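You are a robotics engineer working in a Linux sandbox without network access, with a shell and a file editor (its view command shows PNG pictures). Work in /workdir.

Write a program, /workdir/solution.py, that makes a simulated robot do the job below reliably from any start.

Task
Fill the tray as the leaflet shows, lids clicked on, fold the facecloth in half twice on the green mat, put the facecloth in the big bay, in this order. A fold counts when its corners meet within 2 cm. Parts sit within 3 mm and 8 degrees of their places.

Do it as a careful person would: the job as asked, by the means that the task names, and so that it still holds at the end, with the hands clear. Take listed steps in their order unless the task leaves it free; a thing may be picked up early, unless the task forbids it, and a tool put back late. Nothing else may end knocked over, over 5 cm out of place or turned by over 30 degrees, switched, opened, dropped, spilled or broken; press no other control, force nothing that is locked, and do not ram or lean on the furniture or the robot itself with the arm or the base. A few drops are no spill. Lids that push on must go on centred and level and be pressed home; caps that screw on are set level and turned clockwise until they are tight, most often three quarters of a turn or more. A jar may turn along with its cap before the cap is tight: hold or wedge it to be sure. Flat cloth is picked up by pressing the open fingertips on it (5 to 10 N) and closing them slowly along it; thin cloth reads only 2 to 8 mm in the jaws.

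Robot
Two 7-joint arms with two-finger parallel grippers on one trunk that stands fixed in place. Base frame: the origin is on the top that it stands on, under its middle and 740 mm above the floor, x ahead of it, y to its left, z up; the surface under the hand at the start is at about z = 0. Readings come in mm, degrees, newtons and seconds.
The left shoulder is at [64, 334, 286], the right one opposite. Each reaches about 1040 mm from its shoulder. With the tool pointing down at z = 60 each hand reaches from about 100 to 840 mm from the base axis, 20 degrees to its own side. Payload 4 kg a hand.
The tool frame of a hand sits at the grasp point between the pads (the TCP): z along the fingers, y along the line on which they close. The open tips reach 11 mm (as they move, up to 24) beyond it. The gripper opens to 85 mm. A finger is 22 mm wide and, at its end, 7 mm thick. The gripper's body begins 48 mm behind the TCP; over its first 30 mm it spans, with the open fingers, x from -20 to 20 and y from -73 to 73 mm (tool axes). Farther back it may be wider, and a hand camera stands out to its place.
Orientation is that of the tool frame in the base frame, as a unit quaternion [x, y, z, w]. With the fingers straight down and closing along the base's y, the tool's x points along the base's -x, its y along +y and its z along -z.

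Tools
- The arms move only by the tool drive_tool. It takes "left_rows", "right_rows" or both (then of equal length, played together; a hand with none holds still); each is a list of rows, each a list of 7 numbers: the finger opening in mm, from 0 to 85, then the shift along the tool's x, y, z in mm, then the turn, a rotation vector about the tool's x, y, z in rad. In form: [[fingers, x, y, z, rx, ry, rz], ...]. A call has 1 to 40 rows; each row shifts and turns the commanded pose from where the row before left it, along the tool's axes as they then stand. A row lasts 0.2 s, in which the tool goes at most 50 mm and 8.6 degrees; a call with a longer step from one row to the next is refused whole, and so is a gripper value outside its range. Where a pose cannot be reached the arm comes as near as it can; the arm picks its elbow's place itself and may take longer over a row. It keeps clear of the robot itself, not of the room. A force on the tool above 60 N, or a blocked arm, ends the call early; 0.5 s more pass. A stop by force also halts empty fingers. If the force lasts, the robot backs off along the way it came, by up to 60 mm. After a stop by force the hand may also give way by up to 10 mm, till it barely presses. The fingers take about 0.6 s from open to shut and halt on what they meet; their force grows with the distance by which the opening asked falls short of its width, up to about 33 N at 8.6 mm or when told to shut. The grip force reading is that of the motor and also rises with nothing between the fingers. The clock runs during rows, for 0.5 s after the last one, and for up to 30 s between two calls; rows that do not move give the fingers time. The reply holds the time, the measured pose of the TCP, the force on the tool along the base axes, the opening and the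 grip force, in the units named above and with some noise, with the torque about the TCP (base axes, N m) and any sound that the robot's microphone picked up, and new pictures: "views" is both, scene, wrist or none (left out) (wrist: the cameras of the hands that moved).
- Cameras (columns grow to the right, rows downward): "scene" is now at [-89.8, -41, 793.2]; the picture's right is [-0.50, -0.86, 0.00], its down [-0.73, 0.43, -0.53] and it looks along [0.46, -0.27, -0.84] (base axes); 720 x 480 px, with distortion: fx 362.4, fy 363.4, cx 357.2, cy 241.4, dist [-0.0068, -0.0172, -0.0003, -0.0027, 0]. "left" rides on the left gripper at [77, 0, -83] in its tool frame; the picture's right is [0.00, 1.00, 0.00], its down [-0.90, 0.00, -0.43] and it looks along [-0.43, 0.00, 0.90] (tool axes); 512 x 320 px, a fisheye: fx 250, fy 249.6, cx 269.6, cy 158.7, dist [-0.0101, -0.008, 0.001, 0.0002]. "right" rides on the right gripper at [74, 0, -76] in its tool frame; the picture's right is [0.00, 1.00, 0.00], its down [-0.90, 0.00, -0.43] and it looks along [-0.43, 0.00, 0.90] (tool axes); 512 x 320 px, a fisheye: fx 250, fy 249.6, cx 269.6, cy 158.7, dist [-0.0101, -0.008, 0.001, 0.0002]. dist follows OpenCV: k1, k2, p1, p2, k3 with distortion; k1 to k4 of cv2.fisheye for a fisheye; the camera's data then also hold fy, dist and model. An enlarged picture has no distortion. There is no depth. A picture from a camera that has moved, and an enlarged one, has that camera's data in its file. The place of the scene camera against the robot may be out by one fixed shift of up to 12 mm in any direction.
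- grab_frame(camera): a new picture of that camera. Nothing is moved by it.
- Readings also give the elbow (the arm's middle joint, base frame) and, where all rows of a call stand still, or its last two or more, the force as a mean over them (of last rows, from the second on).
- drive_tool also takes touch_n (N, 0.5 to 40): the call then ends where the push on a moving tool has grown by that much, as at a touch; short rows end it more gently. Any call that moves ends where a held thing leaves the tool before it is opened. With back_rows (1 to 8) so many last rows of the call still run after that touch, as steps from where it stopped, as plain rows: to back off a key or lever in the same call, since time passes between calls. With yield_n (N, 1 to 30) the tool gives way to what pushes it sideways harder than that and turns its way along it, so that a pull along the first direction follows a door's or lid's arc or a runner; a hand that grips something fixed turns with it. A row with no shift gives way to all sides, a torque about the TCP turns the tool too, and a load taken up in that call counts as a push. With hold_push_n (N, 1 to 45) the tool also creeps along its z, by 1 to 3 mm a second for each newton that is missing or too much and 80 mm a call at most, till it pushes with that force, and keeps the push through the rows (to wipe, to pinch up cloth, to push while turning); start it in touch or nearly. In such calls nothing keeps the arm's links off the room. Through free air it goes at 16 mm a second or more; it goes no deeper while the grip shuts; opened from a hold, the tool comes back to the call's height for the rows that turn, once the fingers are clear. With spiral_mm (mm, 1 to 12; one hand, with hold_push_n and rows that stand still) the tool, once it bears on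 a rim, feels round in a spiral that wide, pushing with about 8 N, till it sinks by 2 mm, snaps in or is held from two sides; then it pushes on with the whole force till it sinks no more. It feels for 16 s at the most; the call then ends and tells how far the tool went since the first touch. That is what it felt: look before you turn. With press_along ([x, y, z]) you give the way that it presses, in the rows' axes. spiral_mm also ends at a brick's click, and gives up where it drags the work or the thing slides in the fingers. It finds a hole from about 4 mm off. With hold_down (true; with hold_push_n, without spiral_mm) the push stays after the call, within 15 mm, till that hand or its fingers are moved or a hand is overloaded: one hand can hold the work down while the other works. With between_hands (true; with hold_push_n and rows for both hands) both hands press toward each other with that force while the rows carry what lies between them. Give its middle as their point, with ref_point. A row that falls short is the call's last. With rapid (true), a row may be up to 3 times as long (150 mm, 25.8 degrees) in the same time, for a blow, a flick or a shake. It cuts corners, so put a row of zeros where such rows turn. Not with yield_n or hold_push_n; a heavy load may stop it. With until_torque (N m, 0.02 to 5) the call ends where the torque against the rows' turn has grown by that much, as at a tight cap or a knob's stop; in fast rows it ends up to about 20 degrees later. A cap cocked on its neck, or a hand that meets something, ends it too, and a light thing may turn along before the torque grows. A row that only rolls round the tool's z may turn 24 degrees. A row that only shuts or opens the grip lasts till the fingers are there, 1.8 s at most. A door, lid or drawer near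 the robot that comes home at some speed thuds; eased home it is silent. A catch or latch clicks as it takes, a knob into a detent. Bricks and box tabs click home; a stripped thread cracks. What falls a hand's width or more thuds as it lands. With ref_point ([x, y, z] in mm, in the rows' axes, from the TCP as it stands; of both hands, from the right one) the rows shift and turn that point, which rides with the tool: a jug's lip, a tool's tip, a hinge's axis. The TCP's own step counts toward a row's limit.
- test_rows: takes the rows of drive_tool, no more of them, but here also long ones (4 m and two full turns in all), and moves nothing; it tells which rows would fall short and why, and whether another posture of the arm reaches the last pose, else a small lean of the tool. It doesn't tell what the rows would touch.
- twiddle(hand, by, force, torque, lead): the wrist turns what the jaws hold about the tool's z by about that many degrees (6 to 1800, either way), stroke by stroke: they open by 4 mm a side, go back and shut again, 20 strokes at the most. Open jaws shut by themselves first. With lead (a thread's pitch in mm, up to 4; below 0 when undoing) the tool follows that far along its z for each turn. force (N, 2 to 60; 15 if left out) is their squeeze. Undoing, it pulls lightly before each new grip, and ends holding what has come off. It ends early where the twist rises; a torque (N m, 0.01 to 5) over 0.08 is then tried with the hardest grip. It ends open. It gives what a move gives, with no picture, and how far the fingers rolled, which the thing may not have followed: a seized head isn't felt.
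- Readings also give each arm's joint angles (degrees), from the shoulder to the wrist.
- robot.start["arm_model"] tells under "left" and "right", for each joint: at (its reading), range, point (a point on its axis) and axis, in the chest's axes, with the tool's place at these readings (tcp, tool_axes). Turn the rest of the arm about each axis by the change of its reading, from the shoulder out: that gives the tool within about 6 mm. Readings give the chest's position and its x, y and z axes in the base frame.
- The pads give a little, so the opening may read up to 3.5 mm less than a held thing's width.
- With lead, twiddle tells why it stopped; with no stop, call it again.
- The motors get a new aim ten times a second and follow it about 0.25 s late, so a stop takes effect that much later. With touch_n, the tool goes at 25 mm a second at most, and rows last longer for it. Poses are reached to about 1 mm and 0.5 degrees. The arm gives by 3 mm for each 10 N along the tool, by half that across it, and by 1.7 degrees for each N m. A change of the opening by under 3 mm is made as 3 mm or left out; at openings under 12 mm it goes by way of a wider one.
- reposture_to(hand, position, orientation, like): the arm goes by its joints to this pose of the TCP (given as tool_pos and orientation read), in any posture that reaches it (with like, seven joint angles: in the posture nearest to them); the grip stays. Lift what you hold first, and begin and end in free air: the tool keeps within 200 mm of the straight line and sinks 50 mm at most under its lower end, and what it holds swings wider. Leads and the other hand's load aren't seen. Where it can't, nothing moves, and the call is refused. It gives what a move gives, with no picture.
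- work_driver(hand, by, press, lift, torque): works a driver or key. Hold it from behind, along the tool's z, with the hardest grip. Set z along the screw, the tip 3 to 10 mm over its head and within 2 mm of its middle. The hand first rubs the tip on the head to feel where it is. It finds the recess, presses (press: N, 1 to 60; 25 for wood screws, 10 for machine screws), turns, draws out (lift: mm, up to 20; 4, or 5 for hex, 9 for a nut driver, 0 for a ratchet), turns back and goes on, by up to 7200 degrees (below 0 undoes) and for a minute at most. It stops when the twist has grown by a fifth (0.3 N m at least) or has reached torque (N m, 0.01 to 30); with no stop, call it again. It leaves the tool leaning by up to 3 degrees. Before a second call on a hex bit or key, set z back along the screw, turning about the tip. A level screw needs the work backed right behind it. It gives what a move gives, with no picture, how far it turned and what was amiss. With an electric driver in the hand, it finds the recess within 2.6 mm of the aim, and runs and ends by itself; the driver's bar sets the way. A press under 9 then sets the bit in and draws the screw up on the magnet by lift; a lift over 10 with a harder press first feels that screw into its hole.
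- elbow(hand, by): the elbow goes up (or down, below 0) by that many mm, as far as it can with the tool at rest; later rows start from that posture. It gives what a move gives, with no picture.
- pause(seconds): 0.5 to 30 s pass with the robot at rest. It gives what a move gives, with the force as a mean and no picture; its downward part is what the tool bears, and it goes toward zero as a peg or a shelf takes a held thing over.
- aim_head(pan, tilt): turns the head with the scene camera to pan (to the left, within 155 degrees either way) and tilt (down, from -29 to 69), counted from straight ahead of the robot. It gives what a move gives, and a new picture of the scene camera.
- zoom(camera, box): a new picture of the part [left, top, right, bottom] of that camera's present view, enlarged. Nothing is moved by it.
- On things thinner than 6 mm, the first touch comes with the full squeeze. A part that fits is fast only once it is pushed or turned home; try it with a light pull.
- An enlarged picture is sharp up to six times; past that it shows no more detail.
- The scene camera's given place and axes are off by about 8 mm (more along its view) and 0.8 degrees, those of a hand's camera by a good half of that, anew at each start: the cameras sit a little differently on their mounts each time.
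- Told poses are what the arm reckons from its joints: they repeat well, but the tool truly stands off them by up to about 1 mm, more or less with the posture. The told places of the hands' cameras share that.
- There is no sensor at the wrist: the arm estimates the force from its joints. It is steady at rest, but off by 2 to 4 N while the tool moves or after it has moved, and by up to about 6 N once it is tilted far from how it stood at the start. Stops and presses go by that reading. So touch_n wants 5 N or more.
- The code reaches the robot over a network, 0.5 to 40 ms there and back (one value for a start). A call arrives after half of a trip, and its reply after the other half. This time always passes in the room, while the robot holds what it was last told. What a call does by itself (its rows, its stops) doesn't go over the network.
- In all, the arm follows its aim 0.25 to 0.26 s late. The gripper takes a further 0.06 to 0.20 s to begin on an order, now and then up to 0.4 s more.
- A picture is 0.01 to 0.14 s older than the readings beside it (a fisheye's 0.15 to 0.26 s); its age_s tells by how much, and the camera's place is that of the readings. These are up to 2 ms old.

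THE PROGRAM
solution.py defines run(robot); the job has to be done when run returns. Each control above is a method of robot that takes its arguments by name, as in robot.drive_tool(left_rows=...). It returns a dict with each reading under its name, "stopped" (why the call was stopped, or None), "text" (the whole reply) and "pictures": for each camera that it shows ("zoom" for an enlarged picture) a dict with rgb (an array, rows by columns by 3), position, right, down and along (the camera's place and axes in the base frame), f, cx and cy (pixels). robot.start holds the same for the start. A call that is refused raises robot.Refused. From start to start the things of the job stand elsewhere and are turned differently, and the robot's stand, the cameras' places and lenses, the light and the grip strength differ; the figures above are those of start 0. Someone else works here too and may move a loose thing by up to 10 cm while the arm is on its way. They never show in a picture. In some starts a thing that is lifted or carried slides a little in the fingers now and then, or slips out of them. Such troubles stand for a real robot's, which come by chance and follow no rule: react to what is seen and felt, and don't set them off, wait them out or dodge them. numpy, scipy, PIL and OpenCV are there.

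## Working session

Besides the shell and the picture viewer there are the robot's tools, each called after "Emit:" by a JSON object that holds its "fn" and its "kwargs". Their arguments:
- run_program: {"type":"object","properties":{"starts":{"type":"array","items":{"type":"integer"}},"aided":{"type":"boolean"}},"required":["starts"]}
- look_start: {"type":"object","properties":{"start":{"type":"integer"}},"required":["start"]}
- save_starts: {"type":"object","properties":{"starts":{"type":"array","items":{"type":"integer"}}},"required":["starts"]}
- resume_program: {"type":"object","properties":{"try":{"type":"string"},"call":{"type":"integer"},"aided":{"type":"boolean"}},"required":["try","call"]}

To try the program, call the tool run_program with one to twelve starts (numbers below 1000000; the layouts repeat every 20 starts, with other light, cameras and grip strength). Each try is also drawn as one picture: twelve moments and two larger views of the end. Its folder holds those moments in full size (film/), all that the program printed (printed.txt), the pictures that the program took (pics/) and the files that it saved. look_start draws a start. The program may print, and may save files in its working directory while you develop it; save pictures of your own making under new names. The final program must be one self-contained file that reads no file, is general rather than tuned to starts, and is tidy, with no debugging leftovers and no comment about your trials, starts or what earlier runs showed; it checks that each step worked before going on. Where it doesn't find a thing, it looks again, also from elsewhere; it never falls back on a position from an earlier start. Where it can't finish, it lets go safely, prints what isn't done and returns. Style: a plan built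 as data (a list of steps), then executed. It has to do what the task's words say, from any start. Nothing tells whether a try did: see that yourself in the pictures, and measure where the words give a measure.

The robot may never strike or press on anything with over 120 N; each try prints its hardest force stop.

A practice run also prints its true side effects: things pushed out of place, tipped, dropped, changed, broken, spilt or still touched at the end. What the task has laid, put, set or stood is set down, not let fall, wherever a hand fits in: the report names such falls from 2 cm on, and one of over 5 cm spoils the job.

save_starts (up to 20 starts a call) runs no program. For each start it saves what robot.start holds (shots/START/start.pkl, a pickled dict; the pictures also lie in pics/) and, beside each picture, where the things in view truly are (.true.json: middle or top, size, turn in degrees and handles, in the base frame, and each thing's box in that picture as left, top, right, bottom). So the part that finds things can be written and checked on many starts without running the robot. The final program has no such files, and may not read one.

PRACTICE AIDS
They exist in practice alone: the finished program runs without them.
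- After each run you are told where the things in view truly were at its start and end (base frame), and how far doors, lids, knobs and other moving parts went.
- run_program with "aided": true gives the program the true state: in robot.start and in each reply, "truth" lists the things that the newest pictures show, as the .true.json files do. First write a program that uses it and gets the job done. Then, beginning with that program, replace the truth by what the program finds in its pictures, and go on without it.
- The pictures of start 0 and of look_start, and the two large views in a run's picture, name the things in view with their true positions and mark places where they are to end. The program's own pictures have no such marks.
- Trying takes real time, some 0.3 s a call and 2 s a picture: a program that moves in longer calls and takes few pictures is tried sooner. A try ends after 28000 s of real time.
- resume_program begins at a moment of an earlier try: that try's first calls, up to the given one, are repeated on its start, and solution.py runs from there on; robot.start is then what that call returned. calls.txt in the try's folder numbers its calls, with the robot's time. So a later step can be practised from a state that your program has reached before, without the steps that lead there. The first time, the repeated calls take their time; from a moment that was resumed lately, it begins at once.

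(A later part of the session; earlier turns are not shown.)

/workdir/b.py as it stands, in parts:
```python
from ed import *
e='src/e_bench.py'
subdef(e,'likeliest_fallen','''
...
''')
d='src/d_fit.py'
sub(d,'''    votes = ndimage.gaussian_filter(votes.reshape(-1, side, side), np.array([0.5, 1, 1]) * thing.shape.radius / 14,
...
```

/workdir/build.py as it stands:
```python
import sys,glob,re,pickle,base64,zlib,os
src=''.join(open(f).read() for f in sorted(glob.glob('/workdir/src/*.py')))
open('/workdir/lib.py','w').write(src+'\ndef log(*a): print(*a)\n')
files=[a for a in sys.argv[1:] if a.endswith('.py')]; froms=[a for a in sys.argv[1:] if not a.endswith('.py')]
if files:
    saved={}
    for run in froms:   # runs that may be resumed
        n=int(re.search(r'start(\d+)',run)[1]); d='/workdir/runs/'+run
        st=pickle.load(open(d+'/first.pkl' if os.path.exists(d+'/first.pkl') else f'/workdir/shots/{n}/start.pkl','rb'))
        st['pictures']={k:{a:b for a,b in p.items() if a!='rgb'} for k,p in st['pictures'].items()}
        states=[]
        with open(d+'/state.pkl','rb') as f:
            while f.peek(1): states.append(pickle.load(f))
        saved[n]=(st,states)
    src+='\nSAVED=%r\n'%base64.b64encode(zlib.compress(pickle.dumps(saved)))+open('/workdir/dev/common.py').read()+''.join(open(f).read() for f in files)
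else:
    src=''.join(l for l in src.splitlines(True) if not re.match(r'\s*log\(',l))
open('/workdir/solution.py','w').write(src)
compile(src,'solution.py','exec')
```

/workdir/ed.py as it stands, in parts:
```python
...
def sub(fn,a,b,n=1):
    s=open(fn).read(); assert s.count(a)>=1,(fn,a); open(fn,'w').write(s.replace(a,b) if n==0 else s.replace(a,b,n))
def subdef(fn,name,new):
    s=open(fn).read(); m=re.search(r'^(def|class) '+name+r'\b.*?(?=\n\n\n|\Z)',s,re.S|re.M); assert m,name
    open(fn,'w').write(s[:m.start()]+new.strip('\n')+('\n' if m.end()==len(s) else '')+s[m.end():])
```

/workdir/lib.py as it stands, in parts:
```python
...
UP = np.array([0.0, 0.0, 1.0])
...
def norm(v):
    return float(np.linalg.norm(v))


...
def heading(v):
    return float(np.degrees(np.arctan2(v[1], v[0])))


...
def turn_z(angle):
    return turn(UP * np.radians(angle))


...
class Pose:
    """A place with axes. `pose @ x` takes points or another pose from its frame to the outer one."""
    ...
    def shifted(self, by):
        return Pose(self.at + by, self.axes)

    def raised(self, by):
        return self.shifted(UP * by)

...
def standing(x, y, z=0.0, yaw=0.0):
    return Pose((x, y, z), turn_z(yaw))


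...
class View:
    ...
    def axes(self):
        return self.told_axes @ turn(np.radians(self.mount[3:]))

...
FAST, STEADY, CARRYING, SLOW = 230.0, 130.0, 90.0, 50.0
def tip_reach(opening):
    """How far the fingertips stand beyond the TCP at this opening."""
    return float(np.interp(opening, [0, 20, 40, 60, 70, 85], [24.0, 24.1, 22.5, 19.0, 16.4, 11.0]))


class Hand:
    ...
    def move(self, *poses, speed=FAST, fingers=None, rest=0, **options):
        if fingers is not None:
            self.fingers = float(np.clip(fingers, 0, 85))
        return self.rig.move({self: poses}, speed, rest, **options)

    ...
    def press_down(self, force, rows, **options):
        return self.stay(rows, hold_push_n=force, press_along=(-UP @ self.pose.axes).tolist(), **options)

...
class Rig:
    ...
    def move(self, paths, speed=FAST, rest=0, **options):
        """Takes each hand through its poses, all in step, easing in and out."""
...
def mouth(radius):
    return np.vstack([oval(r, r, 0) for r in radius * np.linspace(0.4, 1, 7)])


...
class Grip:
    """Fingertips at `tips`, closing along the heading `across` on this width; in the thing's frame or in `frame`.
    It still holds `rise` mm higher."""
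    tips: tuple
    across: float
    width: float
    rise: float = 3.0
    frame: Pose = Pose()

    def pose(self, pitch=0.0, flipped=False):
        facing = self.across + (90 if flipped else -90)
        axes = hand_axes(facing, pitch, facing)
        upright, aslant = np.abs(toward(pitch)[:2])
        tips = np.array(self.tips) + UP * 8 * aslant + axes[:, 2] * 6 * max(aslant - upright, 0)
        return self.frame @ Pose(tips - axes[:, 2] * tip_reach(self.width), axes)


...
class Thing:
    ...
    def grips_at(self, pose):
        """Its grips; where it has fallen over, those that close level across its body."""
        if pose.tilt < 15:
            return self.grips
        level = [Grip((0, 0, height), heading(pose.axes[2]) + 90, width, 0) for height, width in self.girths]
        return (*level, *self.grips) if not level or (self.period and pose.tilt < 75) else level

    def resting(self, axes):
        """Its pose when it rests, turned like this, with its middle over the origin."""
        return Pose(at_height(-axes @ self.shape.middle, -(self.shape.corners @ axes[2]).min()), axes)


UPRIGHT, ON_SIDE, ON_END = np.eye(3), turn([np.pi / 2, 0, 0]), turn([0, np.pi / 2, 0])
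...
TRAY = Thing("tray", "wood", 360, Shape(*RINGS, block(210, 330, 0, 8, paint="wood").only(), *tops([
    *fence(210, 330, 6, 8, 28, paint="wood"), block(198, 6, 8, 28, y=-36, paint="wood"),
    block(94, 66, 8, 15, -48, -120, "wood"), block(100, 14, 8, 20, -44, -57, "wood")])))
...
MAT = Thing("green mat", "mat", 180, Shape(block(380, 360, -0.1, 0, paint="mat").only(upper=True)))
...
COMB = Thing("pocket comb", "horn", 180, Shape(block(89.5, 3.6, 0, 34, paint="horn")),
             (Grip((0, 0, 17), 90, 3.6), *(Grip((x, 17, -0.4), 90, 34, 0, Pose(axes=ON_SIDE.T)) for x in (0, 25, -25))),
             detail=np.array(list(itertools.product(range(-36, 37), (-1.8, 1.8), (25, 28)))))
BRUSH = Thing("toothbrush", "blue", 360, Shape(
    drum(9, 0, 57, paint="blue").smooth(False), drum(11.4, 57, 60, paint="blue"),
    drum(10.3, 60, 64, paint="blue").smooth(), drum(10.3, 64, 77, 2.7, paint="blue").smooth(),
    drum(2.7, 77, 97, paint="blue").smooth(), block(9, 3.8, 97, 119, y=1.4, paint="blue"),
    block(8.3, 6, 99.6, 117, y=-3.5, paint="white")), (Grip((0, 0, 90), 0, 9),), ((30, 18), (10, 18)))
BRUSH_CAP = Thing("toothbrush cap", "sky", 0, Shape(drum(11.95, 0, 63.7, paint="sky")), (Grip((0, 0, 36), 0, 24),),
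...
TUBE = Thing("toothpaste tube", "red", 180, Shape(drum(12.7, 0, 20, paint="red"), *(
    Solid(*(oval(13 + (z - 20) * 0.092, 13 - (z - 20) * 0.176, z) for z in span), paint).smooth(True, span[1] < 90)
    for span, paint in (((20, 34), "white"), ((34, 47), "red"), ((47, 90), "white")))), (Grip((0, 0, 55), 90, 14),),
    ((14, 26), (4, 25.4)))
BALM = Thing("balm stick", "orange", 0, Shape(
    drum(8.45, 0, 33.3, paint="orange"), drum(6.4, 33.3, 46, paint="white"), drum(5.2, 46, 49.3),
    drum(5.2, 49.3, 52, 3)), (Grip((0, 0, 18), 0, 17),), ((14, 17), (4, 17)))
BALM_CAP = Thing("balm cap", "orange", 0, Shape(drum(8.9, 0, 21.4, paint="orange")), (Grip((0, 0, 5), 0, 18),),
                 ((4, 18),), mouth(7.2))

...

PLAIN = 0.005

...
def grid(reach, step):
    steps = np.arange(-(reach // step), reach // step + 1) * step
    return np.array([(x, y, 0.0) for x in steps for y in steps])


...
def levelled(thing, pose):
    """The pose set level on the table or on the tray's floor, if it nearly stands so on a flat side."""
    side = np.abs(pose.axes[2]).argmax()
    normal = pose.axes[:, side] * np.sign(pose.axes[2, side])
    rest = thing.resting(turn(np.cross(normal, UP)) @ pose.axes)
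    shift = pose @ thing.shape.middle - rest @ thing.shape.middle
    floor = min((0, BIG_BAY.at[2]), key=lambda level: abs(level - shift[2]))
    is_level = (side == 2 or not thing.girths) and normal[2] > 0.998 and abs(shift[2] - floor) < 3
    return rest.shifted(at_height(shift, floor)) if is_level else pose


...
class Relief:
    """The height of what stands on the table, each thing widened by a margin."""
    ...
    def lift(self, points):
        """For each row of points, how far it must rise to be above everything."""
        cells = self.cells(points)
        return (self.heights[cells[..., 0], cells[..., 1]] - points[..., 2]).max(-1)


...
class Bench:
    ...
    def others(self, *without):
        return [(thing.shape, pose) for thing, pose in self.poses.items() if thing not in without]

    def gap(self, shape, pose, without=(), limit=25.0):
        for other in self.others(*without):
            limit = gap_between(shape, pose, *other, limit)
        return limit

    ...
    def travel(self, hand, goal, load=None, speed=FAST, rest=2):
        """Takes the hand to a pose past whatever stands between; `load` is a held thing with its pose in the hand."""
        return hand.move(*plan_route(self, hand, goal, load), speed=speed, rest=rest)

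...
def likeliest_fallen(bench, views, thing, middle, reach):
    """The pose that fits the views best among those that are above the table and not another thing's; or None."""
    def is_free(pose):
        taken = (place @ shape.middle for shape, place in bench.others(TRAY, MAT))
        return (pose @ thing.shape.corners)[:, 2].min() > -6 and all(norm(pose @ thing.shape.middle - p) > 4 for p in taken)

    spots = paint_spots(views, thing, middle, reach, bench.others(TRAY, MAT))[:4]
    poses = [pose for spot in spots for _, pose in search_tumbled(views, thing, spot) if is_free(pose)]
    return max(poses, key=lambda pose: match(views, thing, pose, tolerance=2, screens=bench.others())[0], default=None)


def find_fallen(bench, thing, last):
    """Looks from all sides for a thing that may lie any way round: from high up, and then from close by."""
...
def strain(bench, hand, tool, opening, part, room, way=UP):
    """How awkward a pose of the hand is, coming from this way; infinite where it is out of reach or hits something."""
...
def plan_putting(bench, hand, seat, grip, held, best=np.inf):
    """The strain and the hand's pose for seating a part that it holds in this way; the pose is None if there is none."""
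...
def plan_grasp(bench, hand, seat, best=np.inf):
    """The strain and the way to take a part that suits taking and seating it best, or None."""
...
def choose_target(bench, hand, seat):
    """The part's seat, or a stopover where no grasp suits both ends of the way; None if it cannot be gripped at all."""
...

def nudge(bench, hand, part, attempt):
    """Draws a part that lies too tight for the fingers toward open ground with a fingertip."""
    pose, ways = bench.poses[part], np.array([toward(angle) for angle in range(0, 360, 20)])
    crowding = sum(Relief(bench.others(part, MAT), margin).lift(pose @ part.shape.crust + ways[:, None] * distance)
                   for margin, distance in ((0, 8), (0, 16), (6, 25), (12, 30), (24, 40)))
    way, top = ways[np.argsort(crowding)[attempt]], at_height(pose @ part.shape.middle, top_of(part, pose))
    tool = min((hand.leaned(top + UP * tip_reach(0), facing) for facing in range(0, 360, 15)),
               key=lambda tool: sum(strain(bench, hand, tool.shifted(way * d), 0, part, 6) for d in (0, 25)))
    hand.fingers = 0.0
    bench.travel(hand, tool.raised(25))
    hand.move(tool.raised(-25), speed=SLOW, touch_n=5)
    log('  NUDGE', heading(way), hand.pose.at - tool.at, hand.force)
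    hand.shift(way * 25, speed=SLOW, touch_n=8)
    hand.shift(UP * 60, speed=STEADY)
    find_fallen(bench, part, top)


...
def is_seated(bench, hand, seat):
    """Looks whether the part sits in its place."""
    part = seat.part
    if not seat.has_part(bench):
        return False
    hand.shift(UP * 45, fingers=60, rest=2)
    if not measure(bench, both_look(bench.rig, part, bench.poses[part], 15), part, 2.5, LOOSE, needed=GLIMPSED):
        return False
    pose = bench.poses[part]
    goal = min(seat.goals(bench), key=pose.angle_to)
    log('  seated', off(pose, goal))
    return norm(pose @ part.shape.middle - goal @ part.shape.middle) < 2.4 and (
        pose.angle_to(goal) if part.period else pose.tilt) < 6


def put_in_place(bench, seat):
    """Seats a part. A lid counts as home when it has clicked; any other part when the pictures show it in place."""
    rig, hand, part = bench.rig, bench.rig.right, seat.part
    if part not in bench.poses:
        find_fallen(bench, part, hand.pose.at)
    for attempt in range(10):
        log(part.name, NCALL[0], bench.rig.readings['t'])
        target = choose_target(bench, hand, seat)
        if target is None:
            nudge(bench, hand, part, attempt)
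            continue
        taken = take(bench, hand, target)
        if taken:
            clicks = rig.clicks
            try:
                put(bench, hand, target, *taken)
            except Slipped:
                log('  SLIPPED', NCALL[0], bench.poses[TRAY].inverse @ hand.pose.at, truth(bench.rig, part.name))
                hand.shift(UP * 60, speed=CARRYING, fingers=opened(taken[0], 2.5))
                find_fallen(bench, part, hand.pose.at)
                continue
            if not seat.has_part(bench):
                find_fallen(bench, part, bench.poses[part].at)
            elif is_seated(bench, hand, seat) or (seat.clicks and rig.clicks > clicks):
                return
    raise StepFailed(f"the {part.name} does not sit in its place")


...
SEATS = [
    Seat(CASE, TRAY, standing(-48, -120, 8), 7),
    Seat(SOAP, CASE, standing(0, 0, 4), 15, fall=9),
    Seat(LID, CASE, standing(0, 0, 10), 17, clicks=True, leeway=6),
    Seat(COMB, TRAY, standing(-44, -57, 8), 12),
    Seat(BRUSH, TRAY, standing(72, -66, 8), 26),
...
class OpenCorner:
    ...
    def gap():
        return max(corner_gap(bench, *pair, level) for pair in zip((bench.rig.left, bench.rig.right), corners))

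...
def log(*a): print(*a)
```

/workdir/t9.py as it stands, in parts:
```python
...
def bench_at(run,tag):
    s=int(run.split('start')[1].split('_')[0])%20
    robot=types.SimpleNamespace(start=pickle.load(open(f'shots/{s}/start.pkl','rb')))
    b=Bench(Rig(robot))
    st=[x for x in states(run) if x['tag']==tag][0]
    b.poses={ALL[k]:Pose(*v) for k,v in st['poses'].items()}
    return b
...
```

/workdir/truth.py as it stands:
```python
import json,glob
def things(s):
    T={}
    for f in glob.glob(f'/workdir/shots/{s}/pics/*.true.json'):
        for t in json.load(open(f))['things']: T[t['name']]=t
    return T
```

```bash
cd /workdir && cat > a.py <<'E'
from ed import *
c='src/c_shapes.py'; d='src/d_fit.py'; e='src/e_bench.py'; f='src/f_parts.py'
sub(c,'''    It still holds `rise` mm higher."""''','''    It still holds `rise` mm higher. The fingers pitch about a point `corner` mm from the middle of their ends."""''')
sub(c,'''    frame: Pose = Pose()

    def pose(''','''    frame: Pose = Pose()
    corner: float = 8.0

    def pose(''')
sub(c,"UP * 8 * aslant","UP * self.corner * aslant")
sub(c,"(Grip((0, 0, 17), 90, 3.6), *(Grip((x, 17, -0.4), 90, 34, 0, Pose(axes=ON_SIDE.T)) for x in (0, 25, -25))),",
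 "(Grip((0, 0, 17), 90, 3.6), *(Grip((x, 17, -0.9), 90, 34, 0, Pose(axes=ON_SIDE.T), 11) for x in (0, 25, -25))),")
E
cat ed.py; python3 - <<'E'
from lib import *
g=COMB.grips[1]; p=g.pose(0); print(p.at,p.axes.round(2), p@[0,0,tip_reach(34)])
E
```

```text
import re
def sub(fn,a,b,n=1):
    s=open(fn).read(); assert s.count(a)>=1,(fn,a); open(fn,'w').write(s.replace(a,b) if n==0 else s.replace(a,b,n))
def subdef(fn,name,new):
    s=open(fn).read(); m=re.search(r'^(def|class) '+name+r'\b.*?(?=\n\n\n|\Z)',s,re.S|re.M); assert m,name
    open(fn,'w').write(s[:m.start()]+new.strip('\n')+('\n' if m.end()==len(s) else '')+s[m.end():])
[  0.    22.58 -17.  ] [[ 1.  0.  0.]
 [ 0. -0. -1.]
 [ 0.  1. -0.]] [  0.   -0.4 -17. ]
```

```bash
cd /workdir && sed -i 's/Grip((x, 17, -0.9)/Grip((x, -17, -0.9)/' a.py && cat >> a.py <<'E'
sub(c,'''        level = [Grip((0, 0, height), heading(pose.axes[2]) + 90, width, 0) for height, width in self.girths]
        return (*level, *self.grips) if not level or (self.period and pose.tilt < 75) else level
''','''        across, length = heading(pose.axes[2]) + 90, self.shape.size[2]
        level = [Grip((0, 0, height), across, width) for height, width in self.girths]
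        if not self.period:
            return (*level, Grip((0, -length / 2, -2), 90, length, frame=Pose(axes=turn_z(across) @ ON_SIDE.T)))
        return (*level, *self.grips) if not level or pose.tilt < 75 else level
''')
sub(c,'those that close level across its body."""','those that close level across its body, or on its ends."""')
sub(c,"((14, 17), (4, 17)))","((14, 17), (4, 17), (26, 17), (-8, 17)))")
sub(c,"((4, 18),), mouth(7.2))","((4, 18), (14, 18), (-8, 18)), mouth(7.2))")
sub(c,"((30, 18), (10, 18)))","((30, 18), (10, 18), (-6, 18)))")
sub(d,"PLAIN = 0.005","PLAIN = 0.024")
sub(d,"normal[2] > 0.998 and","normal[2] > (0.998 if side == 2 else 0.99) and")
sub(e,'''        return (pose @ thing.shape.corners)[:, 2].min() > -6 and all(norm(pose @ thing.shape.middle - p) > 4 for p in taken)
''','''        lowest = (pose @ thing.shape.corners)[:, 2].min()
        return -6 < lowest < 46 and all(norm(pose @ thing.shape.middle - point) > 4 for point in taken)
''')
sub(e,"among those that are above the table and not another thing's","among those that rest low and are not another thing's")
subdef(f,'nudge','''
def drag_free(bench, hand, part):
    """Draws a part that lies too tight for the fingers toward open ground, with the shut fingertips pressed on it."""
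    pose, shape = bench.poses[part], part.shape
    shifts = np.array([shift for shift in (grid(15, 15) if part.girths else grid(90, 15)) if shift.any()])

    def crowding(margin, share=1.0, above=0):
        relief = Relief(bench.others(part, MAT), margin)
        return (relief.lift(pose @ shape.crust + share * shifts[:, None]) - above).clip(0, 20)

    costs = (sum(crowding(margin) for margin in (6, 14, 24)) + crowding(80, above=65)
             + sum(5 * crowding(0, share, 3) for share in (0.3, 0.6, 1)) + 0.1 * np.linalg.norm(shifts, axis=1))
    lengthwise = shape.size * (shape.size == shape.size.max())
    spots = pose @ (shape.middle + np.array([[0], [0.25], [-0.25]]) * lengthwise) + UP * shape.size.min() / 2
    tools = [Grip(spot, across, 0, corner=11).pose(pitch)
             for pitch in (0, 15, -15, 30, -30) for spot in spots for across in range(0, 360, 20)]
    tools = [tool for tool in tools if strain(bench, hand, tool, 0, part, 6) < 45]
    for shift, tool in itertools.product(shifts[np.argsort(costs)[:4]], tools):
        if all(strain(bench, hand, tool.shifted(shift * share), 0, part, 6) < 60 for share in (1, 0.6, 0.3)):
            hand.fingers = 0.0
            bench.travel(hand, tool.raised(25))
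            hand.move(tool.raised(-10), speed=SLOW, touch_n=5)
            log('  NUDGE', shift, hand.pose.at - tool.at, hand.force)
            hand.press_down(7, 3)
            hand.shift(shift, speed=SLOW / 2, hold_push_n=7, press_along=(-UP @ tool.axes).tolist())
            hand.shift(UP * 60, speed=STEADY)
            break
    find_fallen(bench, part, spots[0])
''')
sub(f,'''    for attempt in range(10):
        log(part.name''','''    for _ in range(12):
        log(part.name''')
sub(f,"nudge(bench, hand, part, attempt)","drag_free(bench, hand, part)")
sub(f,"goal @ part.shape.middle) < 2.4 and","goal @ part.shape.middle) < 3 and")
E
python3 a.py && python3 build.py && python3 lint.py && cat t21.py && cat t9.py
```

```text
from t9 import *
b=bench_at('013_start88','toothbrush cap'); h=b.rig.right; T=b.poses[TRAY]
b.rig.readings['left_tool_pos']=T@[-270,120,170]
base=dict(b.poses)
rng=np.random.default_rng(int(sys.argv[1]))
for seat in SEATS[3:]:
  p=seat.part
  for where in ((0,63,8),(170,-20,0),(260,-100,0)):
    b.poses={k:v for k,v in base.items() if k in (TRAY,LEAFLET,MAST,ARM_FOOT,CASE,LID,SOAP)}
    for s in SEATS[3:SEATS.index(seat)]: b.poses[s.part]=b.poses[s.base]@s.place
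    b.poses[p]=T@standing(*where,rng.uniform(0,360))@p.resting(ON_SIDE)
    print(p.name,where); t0=time.time()
    for k in range(3):
        t=choose_target(b,h,seat)
        if t is seat or t is None: break
        k=plan_grasp(b,h,t)[1]; b.poses[p]=plan_putting(b,h,t,k.grip,k.grasp.inverse)[1]@k.grasp.inverse
        if p is not COMB and b.poses[p].tilt<1: break
    print('   %.0fs'%(time.time()-t0))
from off import *
from truth import things
import pickle
def states(run):
    out=[]
    with open(f'runs/{run}/state.pkl','rb') as f:
        while True:
            try: out.append(pickle.load(f))
            except EOFError: return out
ALL={t.name:t for t in vars(lib).values() if isinstance(t,Thing)}
def bench_at(run,tag):
    s=int(run.split('start')[1].split('_')[0])%20
    robot=types.SimpleNamespace(start=pickle.load(open(f'shots/{s}/start.pkl','rb')))
    b=Bench(Rig(robot))
    st=[x for x in states(run) if x['tag']==tag][0]
    b.poses={ALL[k]:Pose(*v) for k,v in st['poses'].items()}
    return b
if __name__=='__main__':
    b=bench_at('012_start6','soap bar'); h=b.rig.right
    for k,p in b.poses.items(): print(k.name,p.at,p.yaw,p.tilt)
    seat=SEATS[2]; g=LID.grips[0]
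    for pitch in (0,-8,8,-16,16):
        for fl in (0,1):
            gr=g.pose(pitch,fl)
            print(pitch,fl,plan_putting(b,h,seat,g,gr.inverse)[0],plan_putting(b,h,Stopover(LID),g,gr.inverse)[0],plan_taking(b,h,LID,g,gr)[0], [(k.name,round(gap_between(gripper_shape(69),b.poses[LID]@gr,k.shape,p),1)) for k,p in b.poses.items() if gap_between(gripper_shape(69),b.poses[LID]@gr,k.shape,p)<10])
```

```bash
cd /workdir && cat > t22.py <<'E'
from t9 import *
def case(run,part,at,yaw,axes=ON_SIDE):
    b=bench_at(run,part.name); h=b.rig.right; T=b.poses[TRAY]; seat=[s for s in SEATS if s.part is part][0]
    b.rig.readings['left_tool_pos']=T@[-270,120,170]
    b.poses[part]=standing(*(T@at),yaw)@part.resting(axes); print('==',run,part.name,at,'gap %.1f'%b.gap(part.shape,b.poses[part].raised(1),[part]))
    t0=time.time()
    for k in range(5):
        t=choose_target(b,h,seat)
        if t is seat: break
        if t is None:
            got=[]
            b.travel=lambda *a,**k:None; h.move=h.press_down=lambda *a,**k:None; h.shift=lambda s,**k:got.append(s); lib.find_fallen=lambda *a:None
            drag_free(b,h,part)
            if not got: print('no drag'); break
            b.poses[part]=b.poses[part].shifted(got[0]); continue
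        k=plan_grasp(b,h,t)[1]; b.poses[part]=plan_putting(b,h,t,k.grip,k.grasp.inverse)[1]@k.grasp.inverse
    print('   %.0fs'%(time.time()-t0))
lib.log=lambda *a:print(*a[:2]) if 'NUDGE' in a[0] else a[-1] and print(*a)
if sys.argv[1]=='a':
    case('030_start126',COMB,[-10.4,-7,8],-37)
    case('030_start122',COMB,[147,68,0],26)
    case('030_start123',COMB,[215.8,45.8,0],28)
    case('030_start127',COMB,[198,87,0],45)
else:
    case('030_start130',BALM,[-70.7,72,8],-51+90)
    case('030_start130',BALM,[-90,72,8],-45)
    case('030_start125',BALM_CAP,[37.8,-54,8],141+90)
    case('030_start125',BALM_CAP,[37.8,-54,8],141)
    case('030_start125',BALM_CAP,[-88,-23,8],45)
    case('030_start125',TUBE,[-80,60,8],-45)
    case('030_start125',BRUSH,[117,60,0],-45)
E
python3 t22.py a > v/a.txt 2>&1 & python3 t22.py b > v/b.txt 2>&1; wait; cat v/a.txt v/b.txt
```

```text
== 030_start126 pocket comb [-10.4, -7, 8] gap 1.0
  NUDGE [30. 15.  0.]
  plan 200 11 slant 0 pitch 90 w 34
  plan 40 98 slant 28 pitch 90 w 34
  plan 30 32 slant 6 pitch 84 w 4
  plan 0 35 slant 5 pitch 40 w 4
   19s
== 030_start122 pocket comb [147, 68, 0] gap 8.8
  plan 200 27 slant 0 pitch 90 w 34
  plan 40 84 slant 44 pitch 90 w 34
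  plan 30 32 slant 6 pitch 84 w 4
  plan 0 35 slant 5 pitch 40 w 4
   9s
== 030_start123 pocket comb [215.8, 45.8, 0] gap 3.9
  plan 40 111 slant 24 pitch 90 w 34
  plan 30 31 slant 6 pitch 84 w 4
  plan 0 34 slant 5 pitch 40 w 4
   6s
== 030_start127 pocket comb [198, 87, 0] gap 0.9
  NUDGE [ 0. 45.  0.]
  plan 40 82 slant 40 pitch 90 w 34
  plan 30 31 slant 6 pitch 84 w 4
  plan 0 34 slant 5 pitch 40 w 4
   19s
== 030_start130 balm stick [-70.7, 72, 8] gap 1.0
  plan 0 155 slant 37 pitch 56 w 17
  plan -40 74 slant 46 pitch 44 w 17
  plan 0 4 slant 0 pitch 0 w 17
   9s
== 030_start130 balm stick [-90, 72, 8] gap 0.5
  plan 100 95 slant 3 pitch 90 w 52
  plan 0 110 slant 34 pitch 56 w 17
  plan -40 70 slant 46 pitch 44 w 17
  plan 0 4 slant 0 pitch 0 w 17
   42s
== 030_start125 balm cap [37.8, -54, 8] gap 1.0
  NUDGE [-15.   0.   0.]
  NUDGE [-15.   0.   0.]
  NUDGE [15.  0.  0.]
  NUDGE [-15.   0.   0.]
  NUDGE [15.  0.  0.]
   138s
== 030_start125 balm cap [37.8, -54, 8] gap 1.0
  NUDGE [-15.   0.   0.]
  NUDGE [-15.   0.   0.]
  NUDGE [15.  0.  0.]
  NUDGE [-15.   0.   0.]
  NUDGE [15.  0.  0.]
   138s
== 030_start125 balm cap [-88, -23, 8] gap 0.2
  NUDGE [15.  0.  0.]
  NUDGE [15.  0.  0.]
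  plan 0 123 slant 30 pitch 64 w 18
  plan -40 125 slant 48 pitch 44 w 18
  plan 0 7 slant 0 pitch 0 w 18
   87s
== 030_start125 toothpaste tube [-80, 60, 8] gap -0.1
  NUDGE [ 15. -15.   0.]
  plan -40 106 slant 35 pitch 56 w 26
  plan 0 12 slant 0 pitch 0 w 14
   44s
== 030_start125 toothbrush [117, 60, 0] gap 0.6
  NUDGE [ 15. -15.   0.]
  plan 0 125 slant 38 pitch 52 w 18
  plan -40 120 slant 26 pitch 64 w 18
  plan 0 4 slant 0 pitch 0 w 9
   45s
```

```bash
cd /workdir && sed -n 1,330p src/g_cloth.py
```

```text
# ---------------------------------------------------------------- seeing the cloth

PINK = (0.26, -0.04)
CLOTH_SIDE = 300.0
CORNERS_MEET = 19.0


def largest_outline(mask):
    outlines = cv2.findContours(mask, cv2.RETR_EXTERNAL, cv2.CHAIN_APPROX_NONE)[0]
    return max(outlines, key=cv2.contourArea, default=np.zeros((1, 1, 2), np.int32))[:, 0]


def box_round(points):
    """The smallest rectangle round these points: its pose, turned by 45 degrees at most, and its size."""
    (x, y), size, angle = cv2.minAreaRect(np.float32(points[:, :2]))
    return standing(x, y, 0, wrap(angle, 90)), np.array(size if abs(wrap(angle, 180)) < 45 else size[::-1])


@dataclass
class Tip:
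    """A point that sticks out of the outline, the way inward, its likeness to a corner and its place on the outline."""
    at: np.ndarray
    inward: np.ndarray
    squareness: float
    mark: float


class Spread:
    """The cloth's outline as seen from above, in the mat's frame, on a map with a cell for each millimetre."""
    HALF = 450

    def __init__(self, bench, views, level=3.0):
        cells = np.stack(np.meshgrid(*[np.arange(-self.HALF, self.HALF)] * 2), -1)
        ground = bench.poses[MAT] @ np.insert(cells.astype(float), 2, level, -1)
        on_mat = np.all(np.abs(cells) < MAT.shape.size[:2] / 2 - 6, -1)
        pink, pale, shown = np.zeros((3, *on_mat.shape))
        for view in views:
            clear = open_pixels(view).copy()
            for shape, pose in (*view.other_hand, *((t.shape, bench.poses[t]) for t in (MAST, ARM_FOOT, LEAFLET))):
                clear &= ~silhouette(view, shape, pose, 2)
            red, yellow, light = np.moveaxis(tint_map(view), 2, 0)
            layers = np.dstack([(red > PINK[0]) & (yellow < PINK[1] + 0.15 * red), (red > -0.1) & (light > -0.5), clear])
            seen = sample((layers & clear[..., None]).astype(np.float32), view.project(ground))
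            pink, pale, shown = pink + seen[..., 0], pale + seen[..., 1], shown + seen[..., 2]
        pink = cv2.morphologyEx(np.uint8(pink > 0.55 * shown), cv2.MORPH_OPEN, disc(1))
        striped = (pale > 0.55 * shown) & on_mat & (cv2.dilate(pink, disc(14)) > 0)
        bridged = (cv2.morphologyEx(pink, cv2.MORPH_CLOSE, disc(16)) > 0) & ~on_mat
        mask = cv2.morphologyEx(np.uint8((pink > 0) | striped | bridged), cv2.MORPH_CLOSE, disc(3))
        outline = largest_outline(mask)
        self.area = cv2.contourArea(outline)
        self.outline = np.insert(outline.astype(float) - self.HALF, 2, 0, -1)
        self.sure = cv2.erode(np.uint8(shown > 0.9), disc(5))[outline[:, 1], outline[:, 0]] > 0
        smooth = ndimage.gaussian_filter1d(self.outline, 3, axis=0, mode="wrap")
        self.marks = np.linalg.norm(smooth - np.roll(smooth, 1, 0), axis=1).cumsum()

    def run_from(self, index, way, first=8, last=45):
        """The straight line through a stretch of the outline: a point, its direction and the stretch's waviness."""
        points = self.outline[(index + way * np.arange(first, last)) % len(self.outline)]
        _, sizes, directions = np.linalg.svd(points - points.mean(0), full_matrices=False)
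        return points.mean(0), directions[0] * np.sign(directions[0] @ (points[-1] - points[0])), sizes[1] / 6

    def tips(self):
        before, after = (unit(np.roll(self.outline, k, 0) - self.outline) for k in (22, -22))
        sharp = (1 + np.sum(before * after, 1)) * (np.cross(before, after)[:, 2] > 0) * self.sure
        sharp = ndimage.gaussian_filter1d(sharp, 2, mode="wrap")
        found = []
        for index in np.flatnonzero((sharp == ndimage.maximum_filter1d(sharp, 35, mode="wrap")) & (sharp > 0.15)):
            (p, one, wavy), (q, two, other_wavy) = (self.run_from(index, way) for way in (-1, 1))
            angle, at = np.degrees(np.arccos(np.clip(one @ two, -1, 1))), self.outline[index]
            crossing = p + one * np.linalg.lstsq(np.column_stack([one, -two]), q - p, rcond=None)[0][0]
            flaws = [(angle - 88) / 20, max(wavy, other_wavy) / 2, norm(crossing - at) / 7]
            found.append(Tip(crossing if flaws[2] < 1 else at, unit(before[index] + after[index]),
                             float(np.exp(-0.5 * np.sum(np.square(flaws)))), self.marks[index]))
        return found

    def hem(self, side=1):
        """The two corners, left first, of a whole edge that lies bare on the far (1) or near (-1) side; or None."""
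        best, pair = 0.2, None
        for first, second in itertools.permutations(self.tips, 2):
            span, length = second.at - first.at, (second.mark - first.mark) % self.marks[-1]
            square = min(first.inward @ toward(heading(span) - 45), second.inward @ toward(heading(span) - 135))
            if (abs(length - CLOTH_SIDE) < 40 and norm(span) > 0.85 * length and abs(heading(span * side)) < 55
                    and square > 0.82 and min(first.squareness, second.squareness) > best):
                best, pair = min(first.squareness, second.squareness), (first, second)[::side]
        return pair

    def rough_hem(self):
        """The two far tips, left first, of a cloth that lies mostly open; or None."""
        if self.area < 0.6 * CLOTH_SIDE ** 2 or not self.tips:
            return None
        left, right = (self.trailing(way)[0] for way in (135, 45))
        return (left, right) if 210 < norm(right.at - left.at) < 320 and abs(heading(right.at - left.at)) < 55 else None

    def trailing(self, way):
        """The tips, first those that lie farthest this way."""
        return sorted(self.tips, key=lambda tip: -tip.at @ toward(way) - 25 * tip.squareness)

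    def beside(self, tip, distance):
        """The two points of the outline at this distance from a tip, the near one first."""
        points = []
        for mark in np.array([tip.mark - distance, tip.mark + distance]) % self.marks[-1]:
            index = np.searchsorted(self.marks, mark)
            points.append(Tip(self.outline[index], toward(heading(self.run_from(index, 1, -20, 20)[1]) - 90), 0, mark))
        return sorted(points, key=lambda point: point.at[1])

    def tip_near(self, point):
        return min(self.tips, key=lambda tip: norm(tip.at - point) - 40 * tip.squareness, default=None)

    def extent(self, corner, way, beside):
        """Where the cloth begins and ends along a way from a corner, a little to one side of that line."""
        along, aside = np.array([way, beside]) @ (self.outline - corner).T
        ends = [along[(np.abs(aside - np.percentile(aside, 10) - 28) < 10) & half] for half in (along < 75, along > 75)]
        return [float(np.median(end)) if len(end) else np.nan for end in ends]

    def box(self):
        return box_round(self.outline)


def find_mat(bench):
    """Finds the mat as the largest green patch that has a mat's measures."""
    hand, tray = bench.rig.left, bench.poses[TRAY]
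    for point in ([-330, 70, 390], [-300, 20, 450], [-400, 120, 450], [-280, 160, 450]):
        view = bench.look_from(hand, tray @ point, tray.yaw + 90)
        outline = largest_outline(cv2.morphologyEx(np.uint8(paint_map(view, "mat") > 0.3), cv2.MORPH_CLOSE, disc(2)))
        pose, size = box_round(tray.inverse @ view.on_level(outline, 0))
        log('mat', size, terr(bench.rig, MAT, tray @ pose))
        if np.abs(size - MAT.shape.size[:2]).max() < 25:
            bench.poses[MAT] = tray @ pose
            return
    raise StepFailed("the green mat was not found")


def watch_cloth(bench, hand, level=3.0):
    """Looks down on the mat."""
    mat = bench.poses[MAT]
    hand.fingers = 85.0
    point = [-20 if hand is bench.rig.left else 80, 75, 390]
    spread = Spread(bench, [bench.look_from(hand, mat @ point, mat.yaw + 90)], level)
    log('  see', show_spread(bench, spread))
    return spread


def edge_inset(bench, view, corner, way, beside):
    """How far from the outline's corner, along a way, the innermost layer's edge shows as a dark line."""
    depths, lengths, slopes = np.arange(-3, 85, 0.5), np.arange(-20.0, 20), np.linspace(-0.4, 0.4, 17)
    offsets = depths[:, None, None] + slopes[:, None] * lengths
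    points = bench.poses[MAT] @ (corner + offsets[..., None] * way + (lengths[:, None] + 42) * beside)
    red = sample(np.log(view.rgb[..., 0].astype(np.float32) + 8), view.project(points))
    red = ndimage.gaussian_filter1d(red.reshape(len(depths), len(slopes), 2, -1).mean(-1), 1, axis=0)
    darkness = (np.minimum(red[:-12], red[12:]) - red[6:-6]).min(-1)
    best = darkness.max(1)
    lines = np.flatnonzero((best > 0.03) & (best == ndimage.maximum_filter1d(best, 13)))
    log('   lines', [(int(depths[k + 6]), round(float(best[k]), 2)) for k in lines])
    return max((depths[k + 6] - 20 * slopes[darkness[k].argmax()] for k in lines), default=0.0)


@dataclass
class OpenCorner:
    """Where the lowest layer's corner lies under a fold, the ways from it to the fold's spine and along the hem,
    and how far it is from the spine."""
    at: np.ndarray
    to_spine: np.ndarray
    along_hem: np.ndarray
    depth: float = None


def corner_gap(bench, hand, corner, level):
    """Measures how far the layers' corners lie apart. Once its depth is known, the corner is found from the spine."""
    mat, ways = bench.poses[MAT], np.array([corner.to_spine, corner.along_hem])
    hand.fingers = 85.0
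    bench.travel(hand, hand.leaned(mat @ (corner.at - ways.sum(0) * 70 + [0, -80, 300]), mat.yaw + 90))
    view = hand.look(mat @ (corner.at + ways.sum(0) * 65), 125)
    spread = Spread(bench, [view], level)
    (hem, spine), (side, other_side) = spread.extent(corner.at, *ways), spread.extent(corner.at, *ways[::-1])
    outer = corner.at + [hem, side] @ ways
    if not np.isfinite([*outer, spine]).all():
        return np.inf
    corner.depth = corner.depth or spine
    overhang = spine - hem - corner.depth
    insets = [edge_inset(bench, view, at_height(outer, level + 3), *order) for order in (ways, ways[::-1])]
    corner.at = outer + corner.to_spine * overhang
    log('  gap', hand.side, 'hem %.0f side %.0f length %.0f width %.0f depth %.0f over %.0f' % (hem, side, spine - hem, other_side - side, corner.depth, overhang), np.array(insets), cloth_truth(bench))
    return float(np.hypot(max(abs(overhang), insets[0]), insets[1]))


# ---------------------------------------------------------------- handling the cloth

PINCH = 48.0
ONE_LAYER = 7.0
TO_TIPS = Pose((0, 0, 24))


def fingertips(bench, hand):
    return bench.poses[MAT].inverse @ (hand.pose @ TO_TIPS.at)


def facing_of(bench, hand):
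    return wrap(split_axes(hand.pose.axes)[0] - bench.poses[MAT].yaw)


def arm_room(bench, hand, pose):
    """Above 0 where the arm reaches the pose and the hand is well clear of the right arm's foot."""
    room = hand.slack(pose) - 6
    for shape in (hand.wrist, gripper_shape(40)):
        if room > 0:
            room = min(room, gap_between(shape, pose, ARM_FOOT.shape, bench.poses[ARM_FOOT], 31) - 30)
    return room


def holding_pose(bench, hand, point, facing):
    """The most upright pose with the fingertips at this point of the mat's frame."""
    mat = bench.poses[MAT]
    ways = hand.outward(mat @ point) + 180, bench.rig.right.outward(mat @ point)
    poses = [Pose(mat @ point, hand_axes(mat.yaw + facing, lean, way)) @ TO_TIPS.inverse
             for lean in range(0, 53, 4) for way in ways]
    room = functools.partial(arm_room, bench, hand)
    return next((pose for pose in poses if room(pose) > 0), None) or max(poses, key=room)


def pinching_pose(bench, hand, point, way, opening, slant=0):
    """The handiest pose with one fingertip at a point of the mat's frame and the other this way from it; or None."""
    mat = bench.poses[MAT]
    options = []
    for flip, lean in itertools.product((-90, 90), range(-32, 33, 4)):
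        facing = mat.yaw + way + flip
        axes = turn(toward(mat.yaw + way - 90) * np.radians(slant)) @ hand_axes(facing, lean, facing)
        pose = Pose(mat @ (point + toward(way) * opening / 2), axes) @ TO_TIPS.inverse
        options.append((abs(lean) + 0.1 * abs(wrap(way + flip - 20)), pose))
    for _, pose in sorted(options, key=lambda option: option[0]):
        ends = [pose, pose.raised(60), pose.shifted(toward(mat.yaw + way) * opening / 2)]
        if all(arm_room(bench, hand, end) > 0 and hand.gap_to_other(end) > 22 for end in ends) and all(
                bench.hand_gap(hand, pose.raised(12), width, [MAT], 6) > 5 for width in (opening, opening / 2, 0)):
            return pose
    return None


def pinch(bench, hand, point, ways, opening=PINCH, slant=0):
    """Presses the open fingertips on the cloth and draws the one at `point` to the other; None if out of reach."""
    for way in ways:
        pose = pinching_pose(bench, hand, point, way, opening, slant)
        if pose:
            break
    else:
        return None
    hand.fingers = opening
    hand.move(*plan_route(bench, hand, pose.raised(60), None), pose.raised(16))
    if norm(hand.pose.at - pose.raised(16).at) > 8:
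        back_away(bench, hand)
        return None
    hand.move(pose.raised(-6), speed=SLOW, touch_n=6)
    log('  touch', fingertips(bench, hand)[2], hand.force[2])
    rows = round(opening / 4)
    step = toward(bench.poses[MAT].yaw + way) @ pose.axes * (opening - 4) / 2 / rows
    closing = [[width, *step, 0, 0, 0] for width in np.linspace(opening, 0, rows + 1)[1:]]
    hand.fingers = 0.0
    bench.rig.drive({hand: [[opening] + [0] * 6] * 2 + closing + [[0] * 7] * 2},
                    hold_push_n=7, press_along=(-UP @ pose.axes).tolist())
    log('  pinch', hand.side, point[:2], 'way %.0f face %.0f lean %.0f' % (way, facing_of(bench, hand), 180 - pose.tilt), 'z %.1f' % fingertips(bench, hand)[2], 'w', hand.width, cloth_truth(bench))
    if not holds_cloth(hand):
        let_go(hand)
    return holds_cloth(hand)


def holds_cloth(hand):
    return hand.fingers == 0 and hand.width > 1.2


def let_go(*hands):
    """Opens the fingers only a little while they are low, so that they drag nothing."""
    rig = hands[0].rig
    rig.drive({hand: [[width] + [0] * 6 for width in (16, 24, 24)] for hand in hands})
    for height, opening in ((20, 24.0), (50, 60.0)):
        for hand in hands:
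            hand.fingers = opening
        rig.move({hand: [hand.pose.raised(height)] for hand in hands}, CARRYING)


def back_away(bench, hand):
    """Draws a hand that the robot has halted near the other arm away from it."""
    hand.shift(toward(hand.other.outward(hand.pose.at)) * 50 + UP * 40, speed=STEADY)


def park(bench, hand):
    point = (355, 0, 240) if hand is bench.rig.right else (-250, 275, 260)
    if norm(fingertips(bench, hand) - point) > 20:
        bench.travel(hand, holding_pose(bench, hand, point, 30), rest=0)
    hand.tuck_elbow()


def lead(bench, ways, facings, speed=STEADY, **options):
    """Leads the fingertips of hands that hold the cloth through points of the mat's frame."""
    paths = {hand: [holding_pose(bench, hand, *stop) for stop in zip(way, np.broadcast_to(facing, len(way)))]
             for (hand, way), facing in zip(ways.items(), facings)}
    bench.rig.move(paths, speed, **options)
    log('  led', *[(h.width, int(norm(h.pose.at - paths[h][-1].at))) for h in ways], cloth_truth(bench))
    halted = "touch_n" not in options and any(norm(hand.pose.at - paths[hand][-1].at) > 45 for hand in ways)
    if halted or not all(holds_cloth(hand) for hand in ways):
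        raise Slipped


def side_by_side(rig, span, way, frame=standing(20, 0)):
    """The points for both hands to follow a way of (y, z) points across the mat, this far apart."""
    return {hand: frame @ [(side * span / 2, y, z) for y, z in way] for hand, side in ((rig.left, -1), (rig.right, 1))}


def hand_line(bench):
    return fingertips(bench, bench.rig.right) - fingertips(bench, bench.rig.left)


def far_limit(bench):
    """How far across the mat the cloth may lie without touching the leaflet."""
    foot = bench.poses[MAT].inverse @ bench.poses[LEAFLET] @ LEAFLET.shape.cloud
    return float(foot[np.abs(foot[:, 0]) < 190, 1].min(initial=210)) - 5


def draw_out(bench, hand):
    """Lifts the cloth with one hand and lays it out so that its lowest corner trails; returns the way that it points."""
    if hand is bench.rig.left:
        facing, lift, way = 20, [(60, 90, 400), (225, 70, 425)], [(140, 85, 310), (-235, 215, 40)]
    else:
        facing, lift, way = -10, [(20, 100, 410), (-110, 150, 410)], [(110, 30, 235), (190, -10, 90)]
    lead(bench, {hand: [at_height(fingertips(bench, hand), 180), *lift]}, [facing], FAST)
    lead(bench, {hand: way}, [facing], 180)
    return heading(np.subtract(*way))


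def hang_between(bench, span, across, height, right_facing=0):
```

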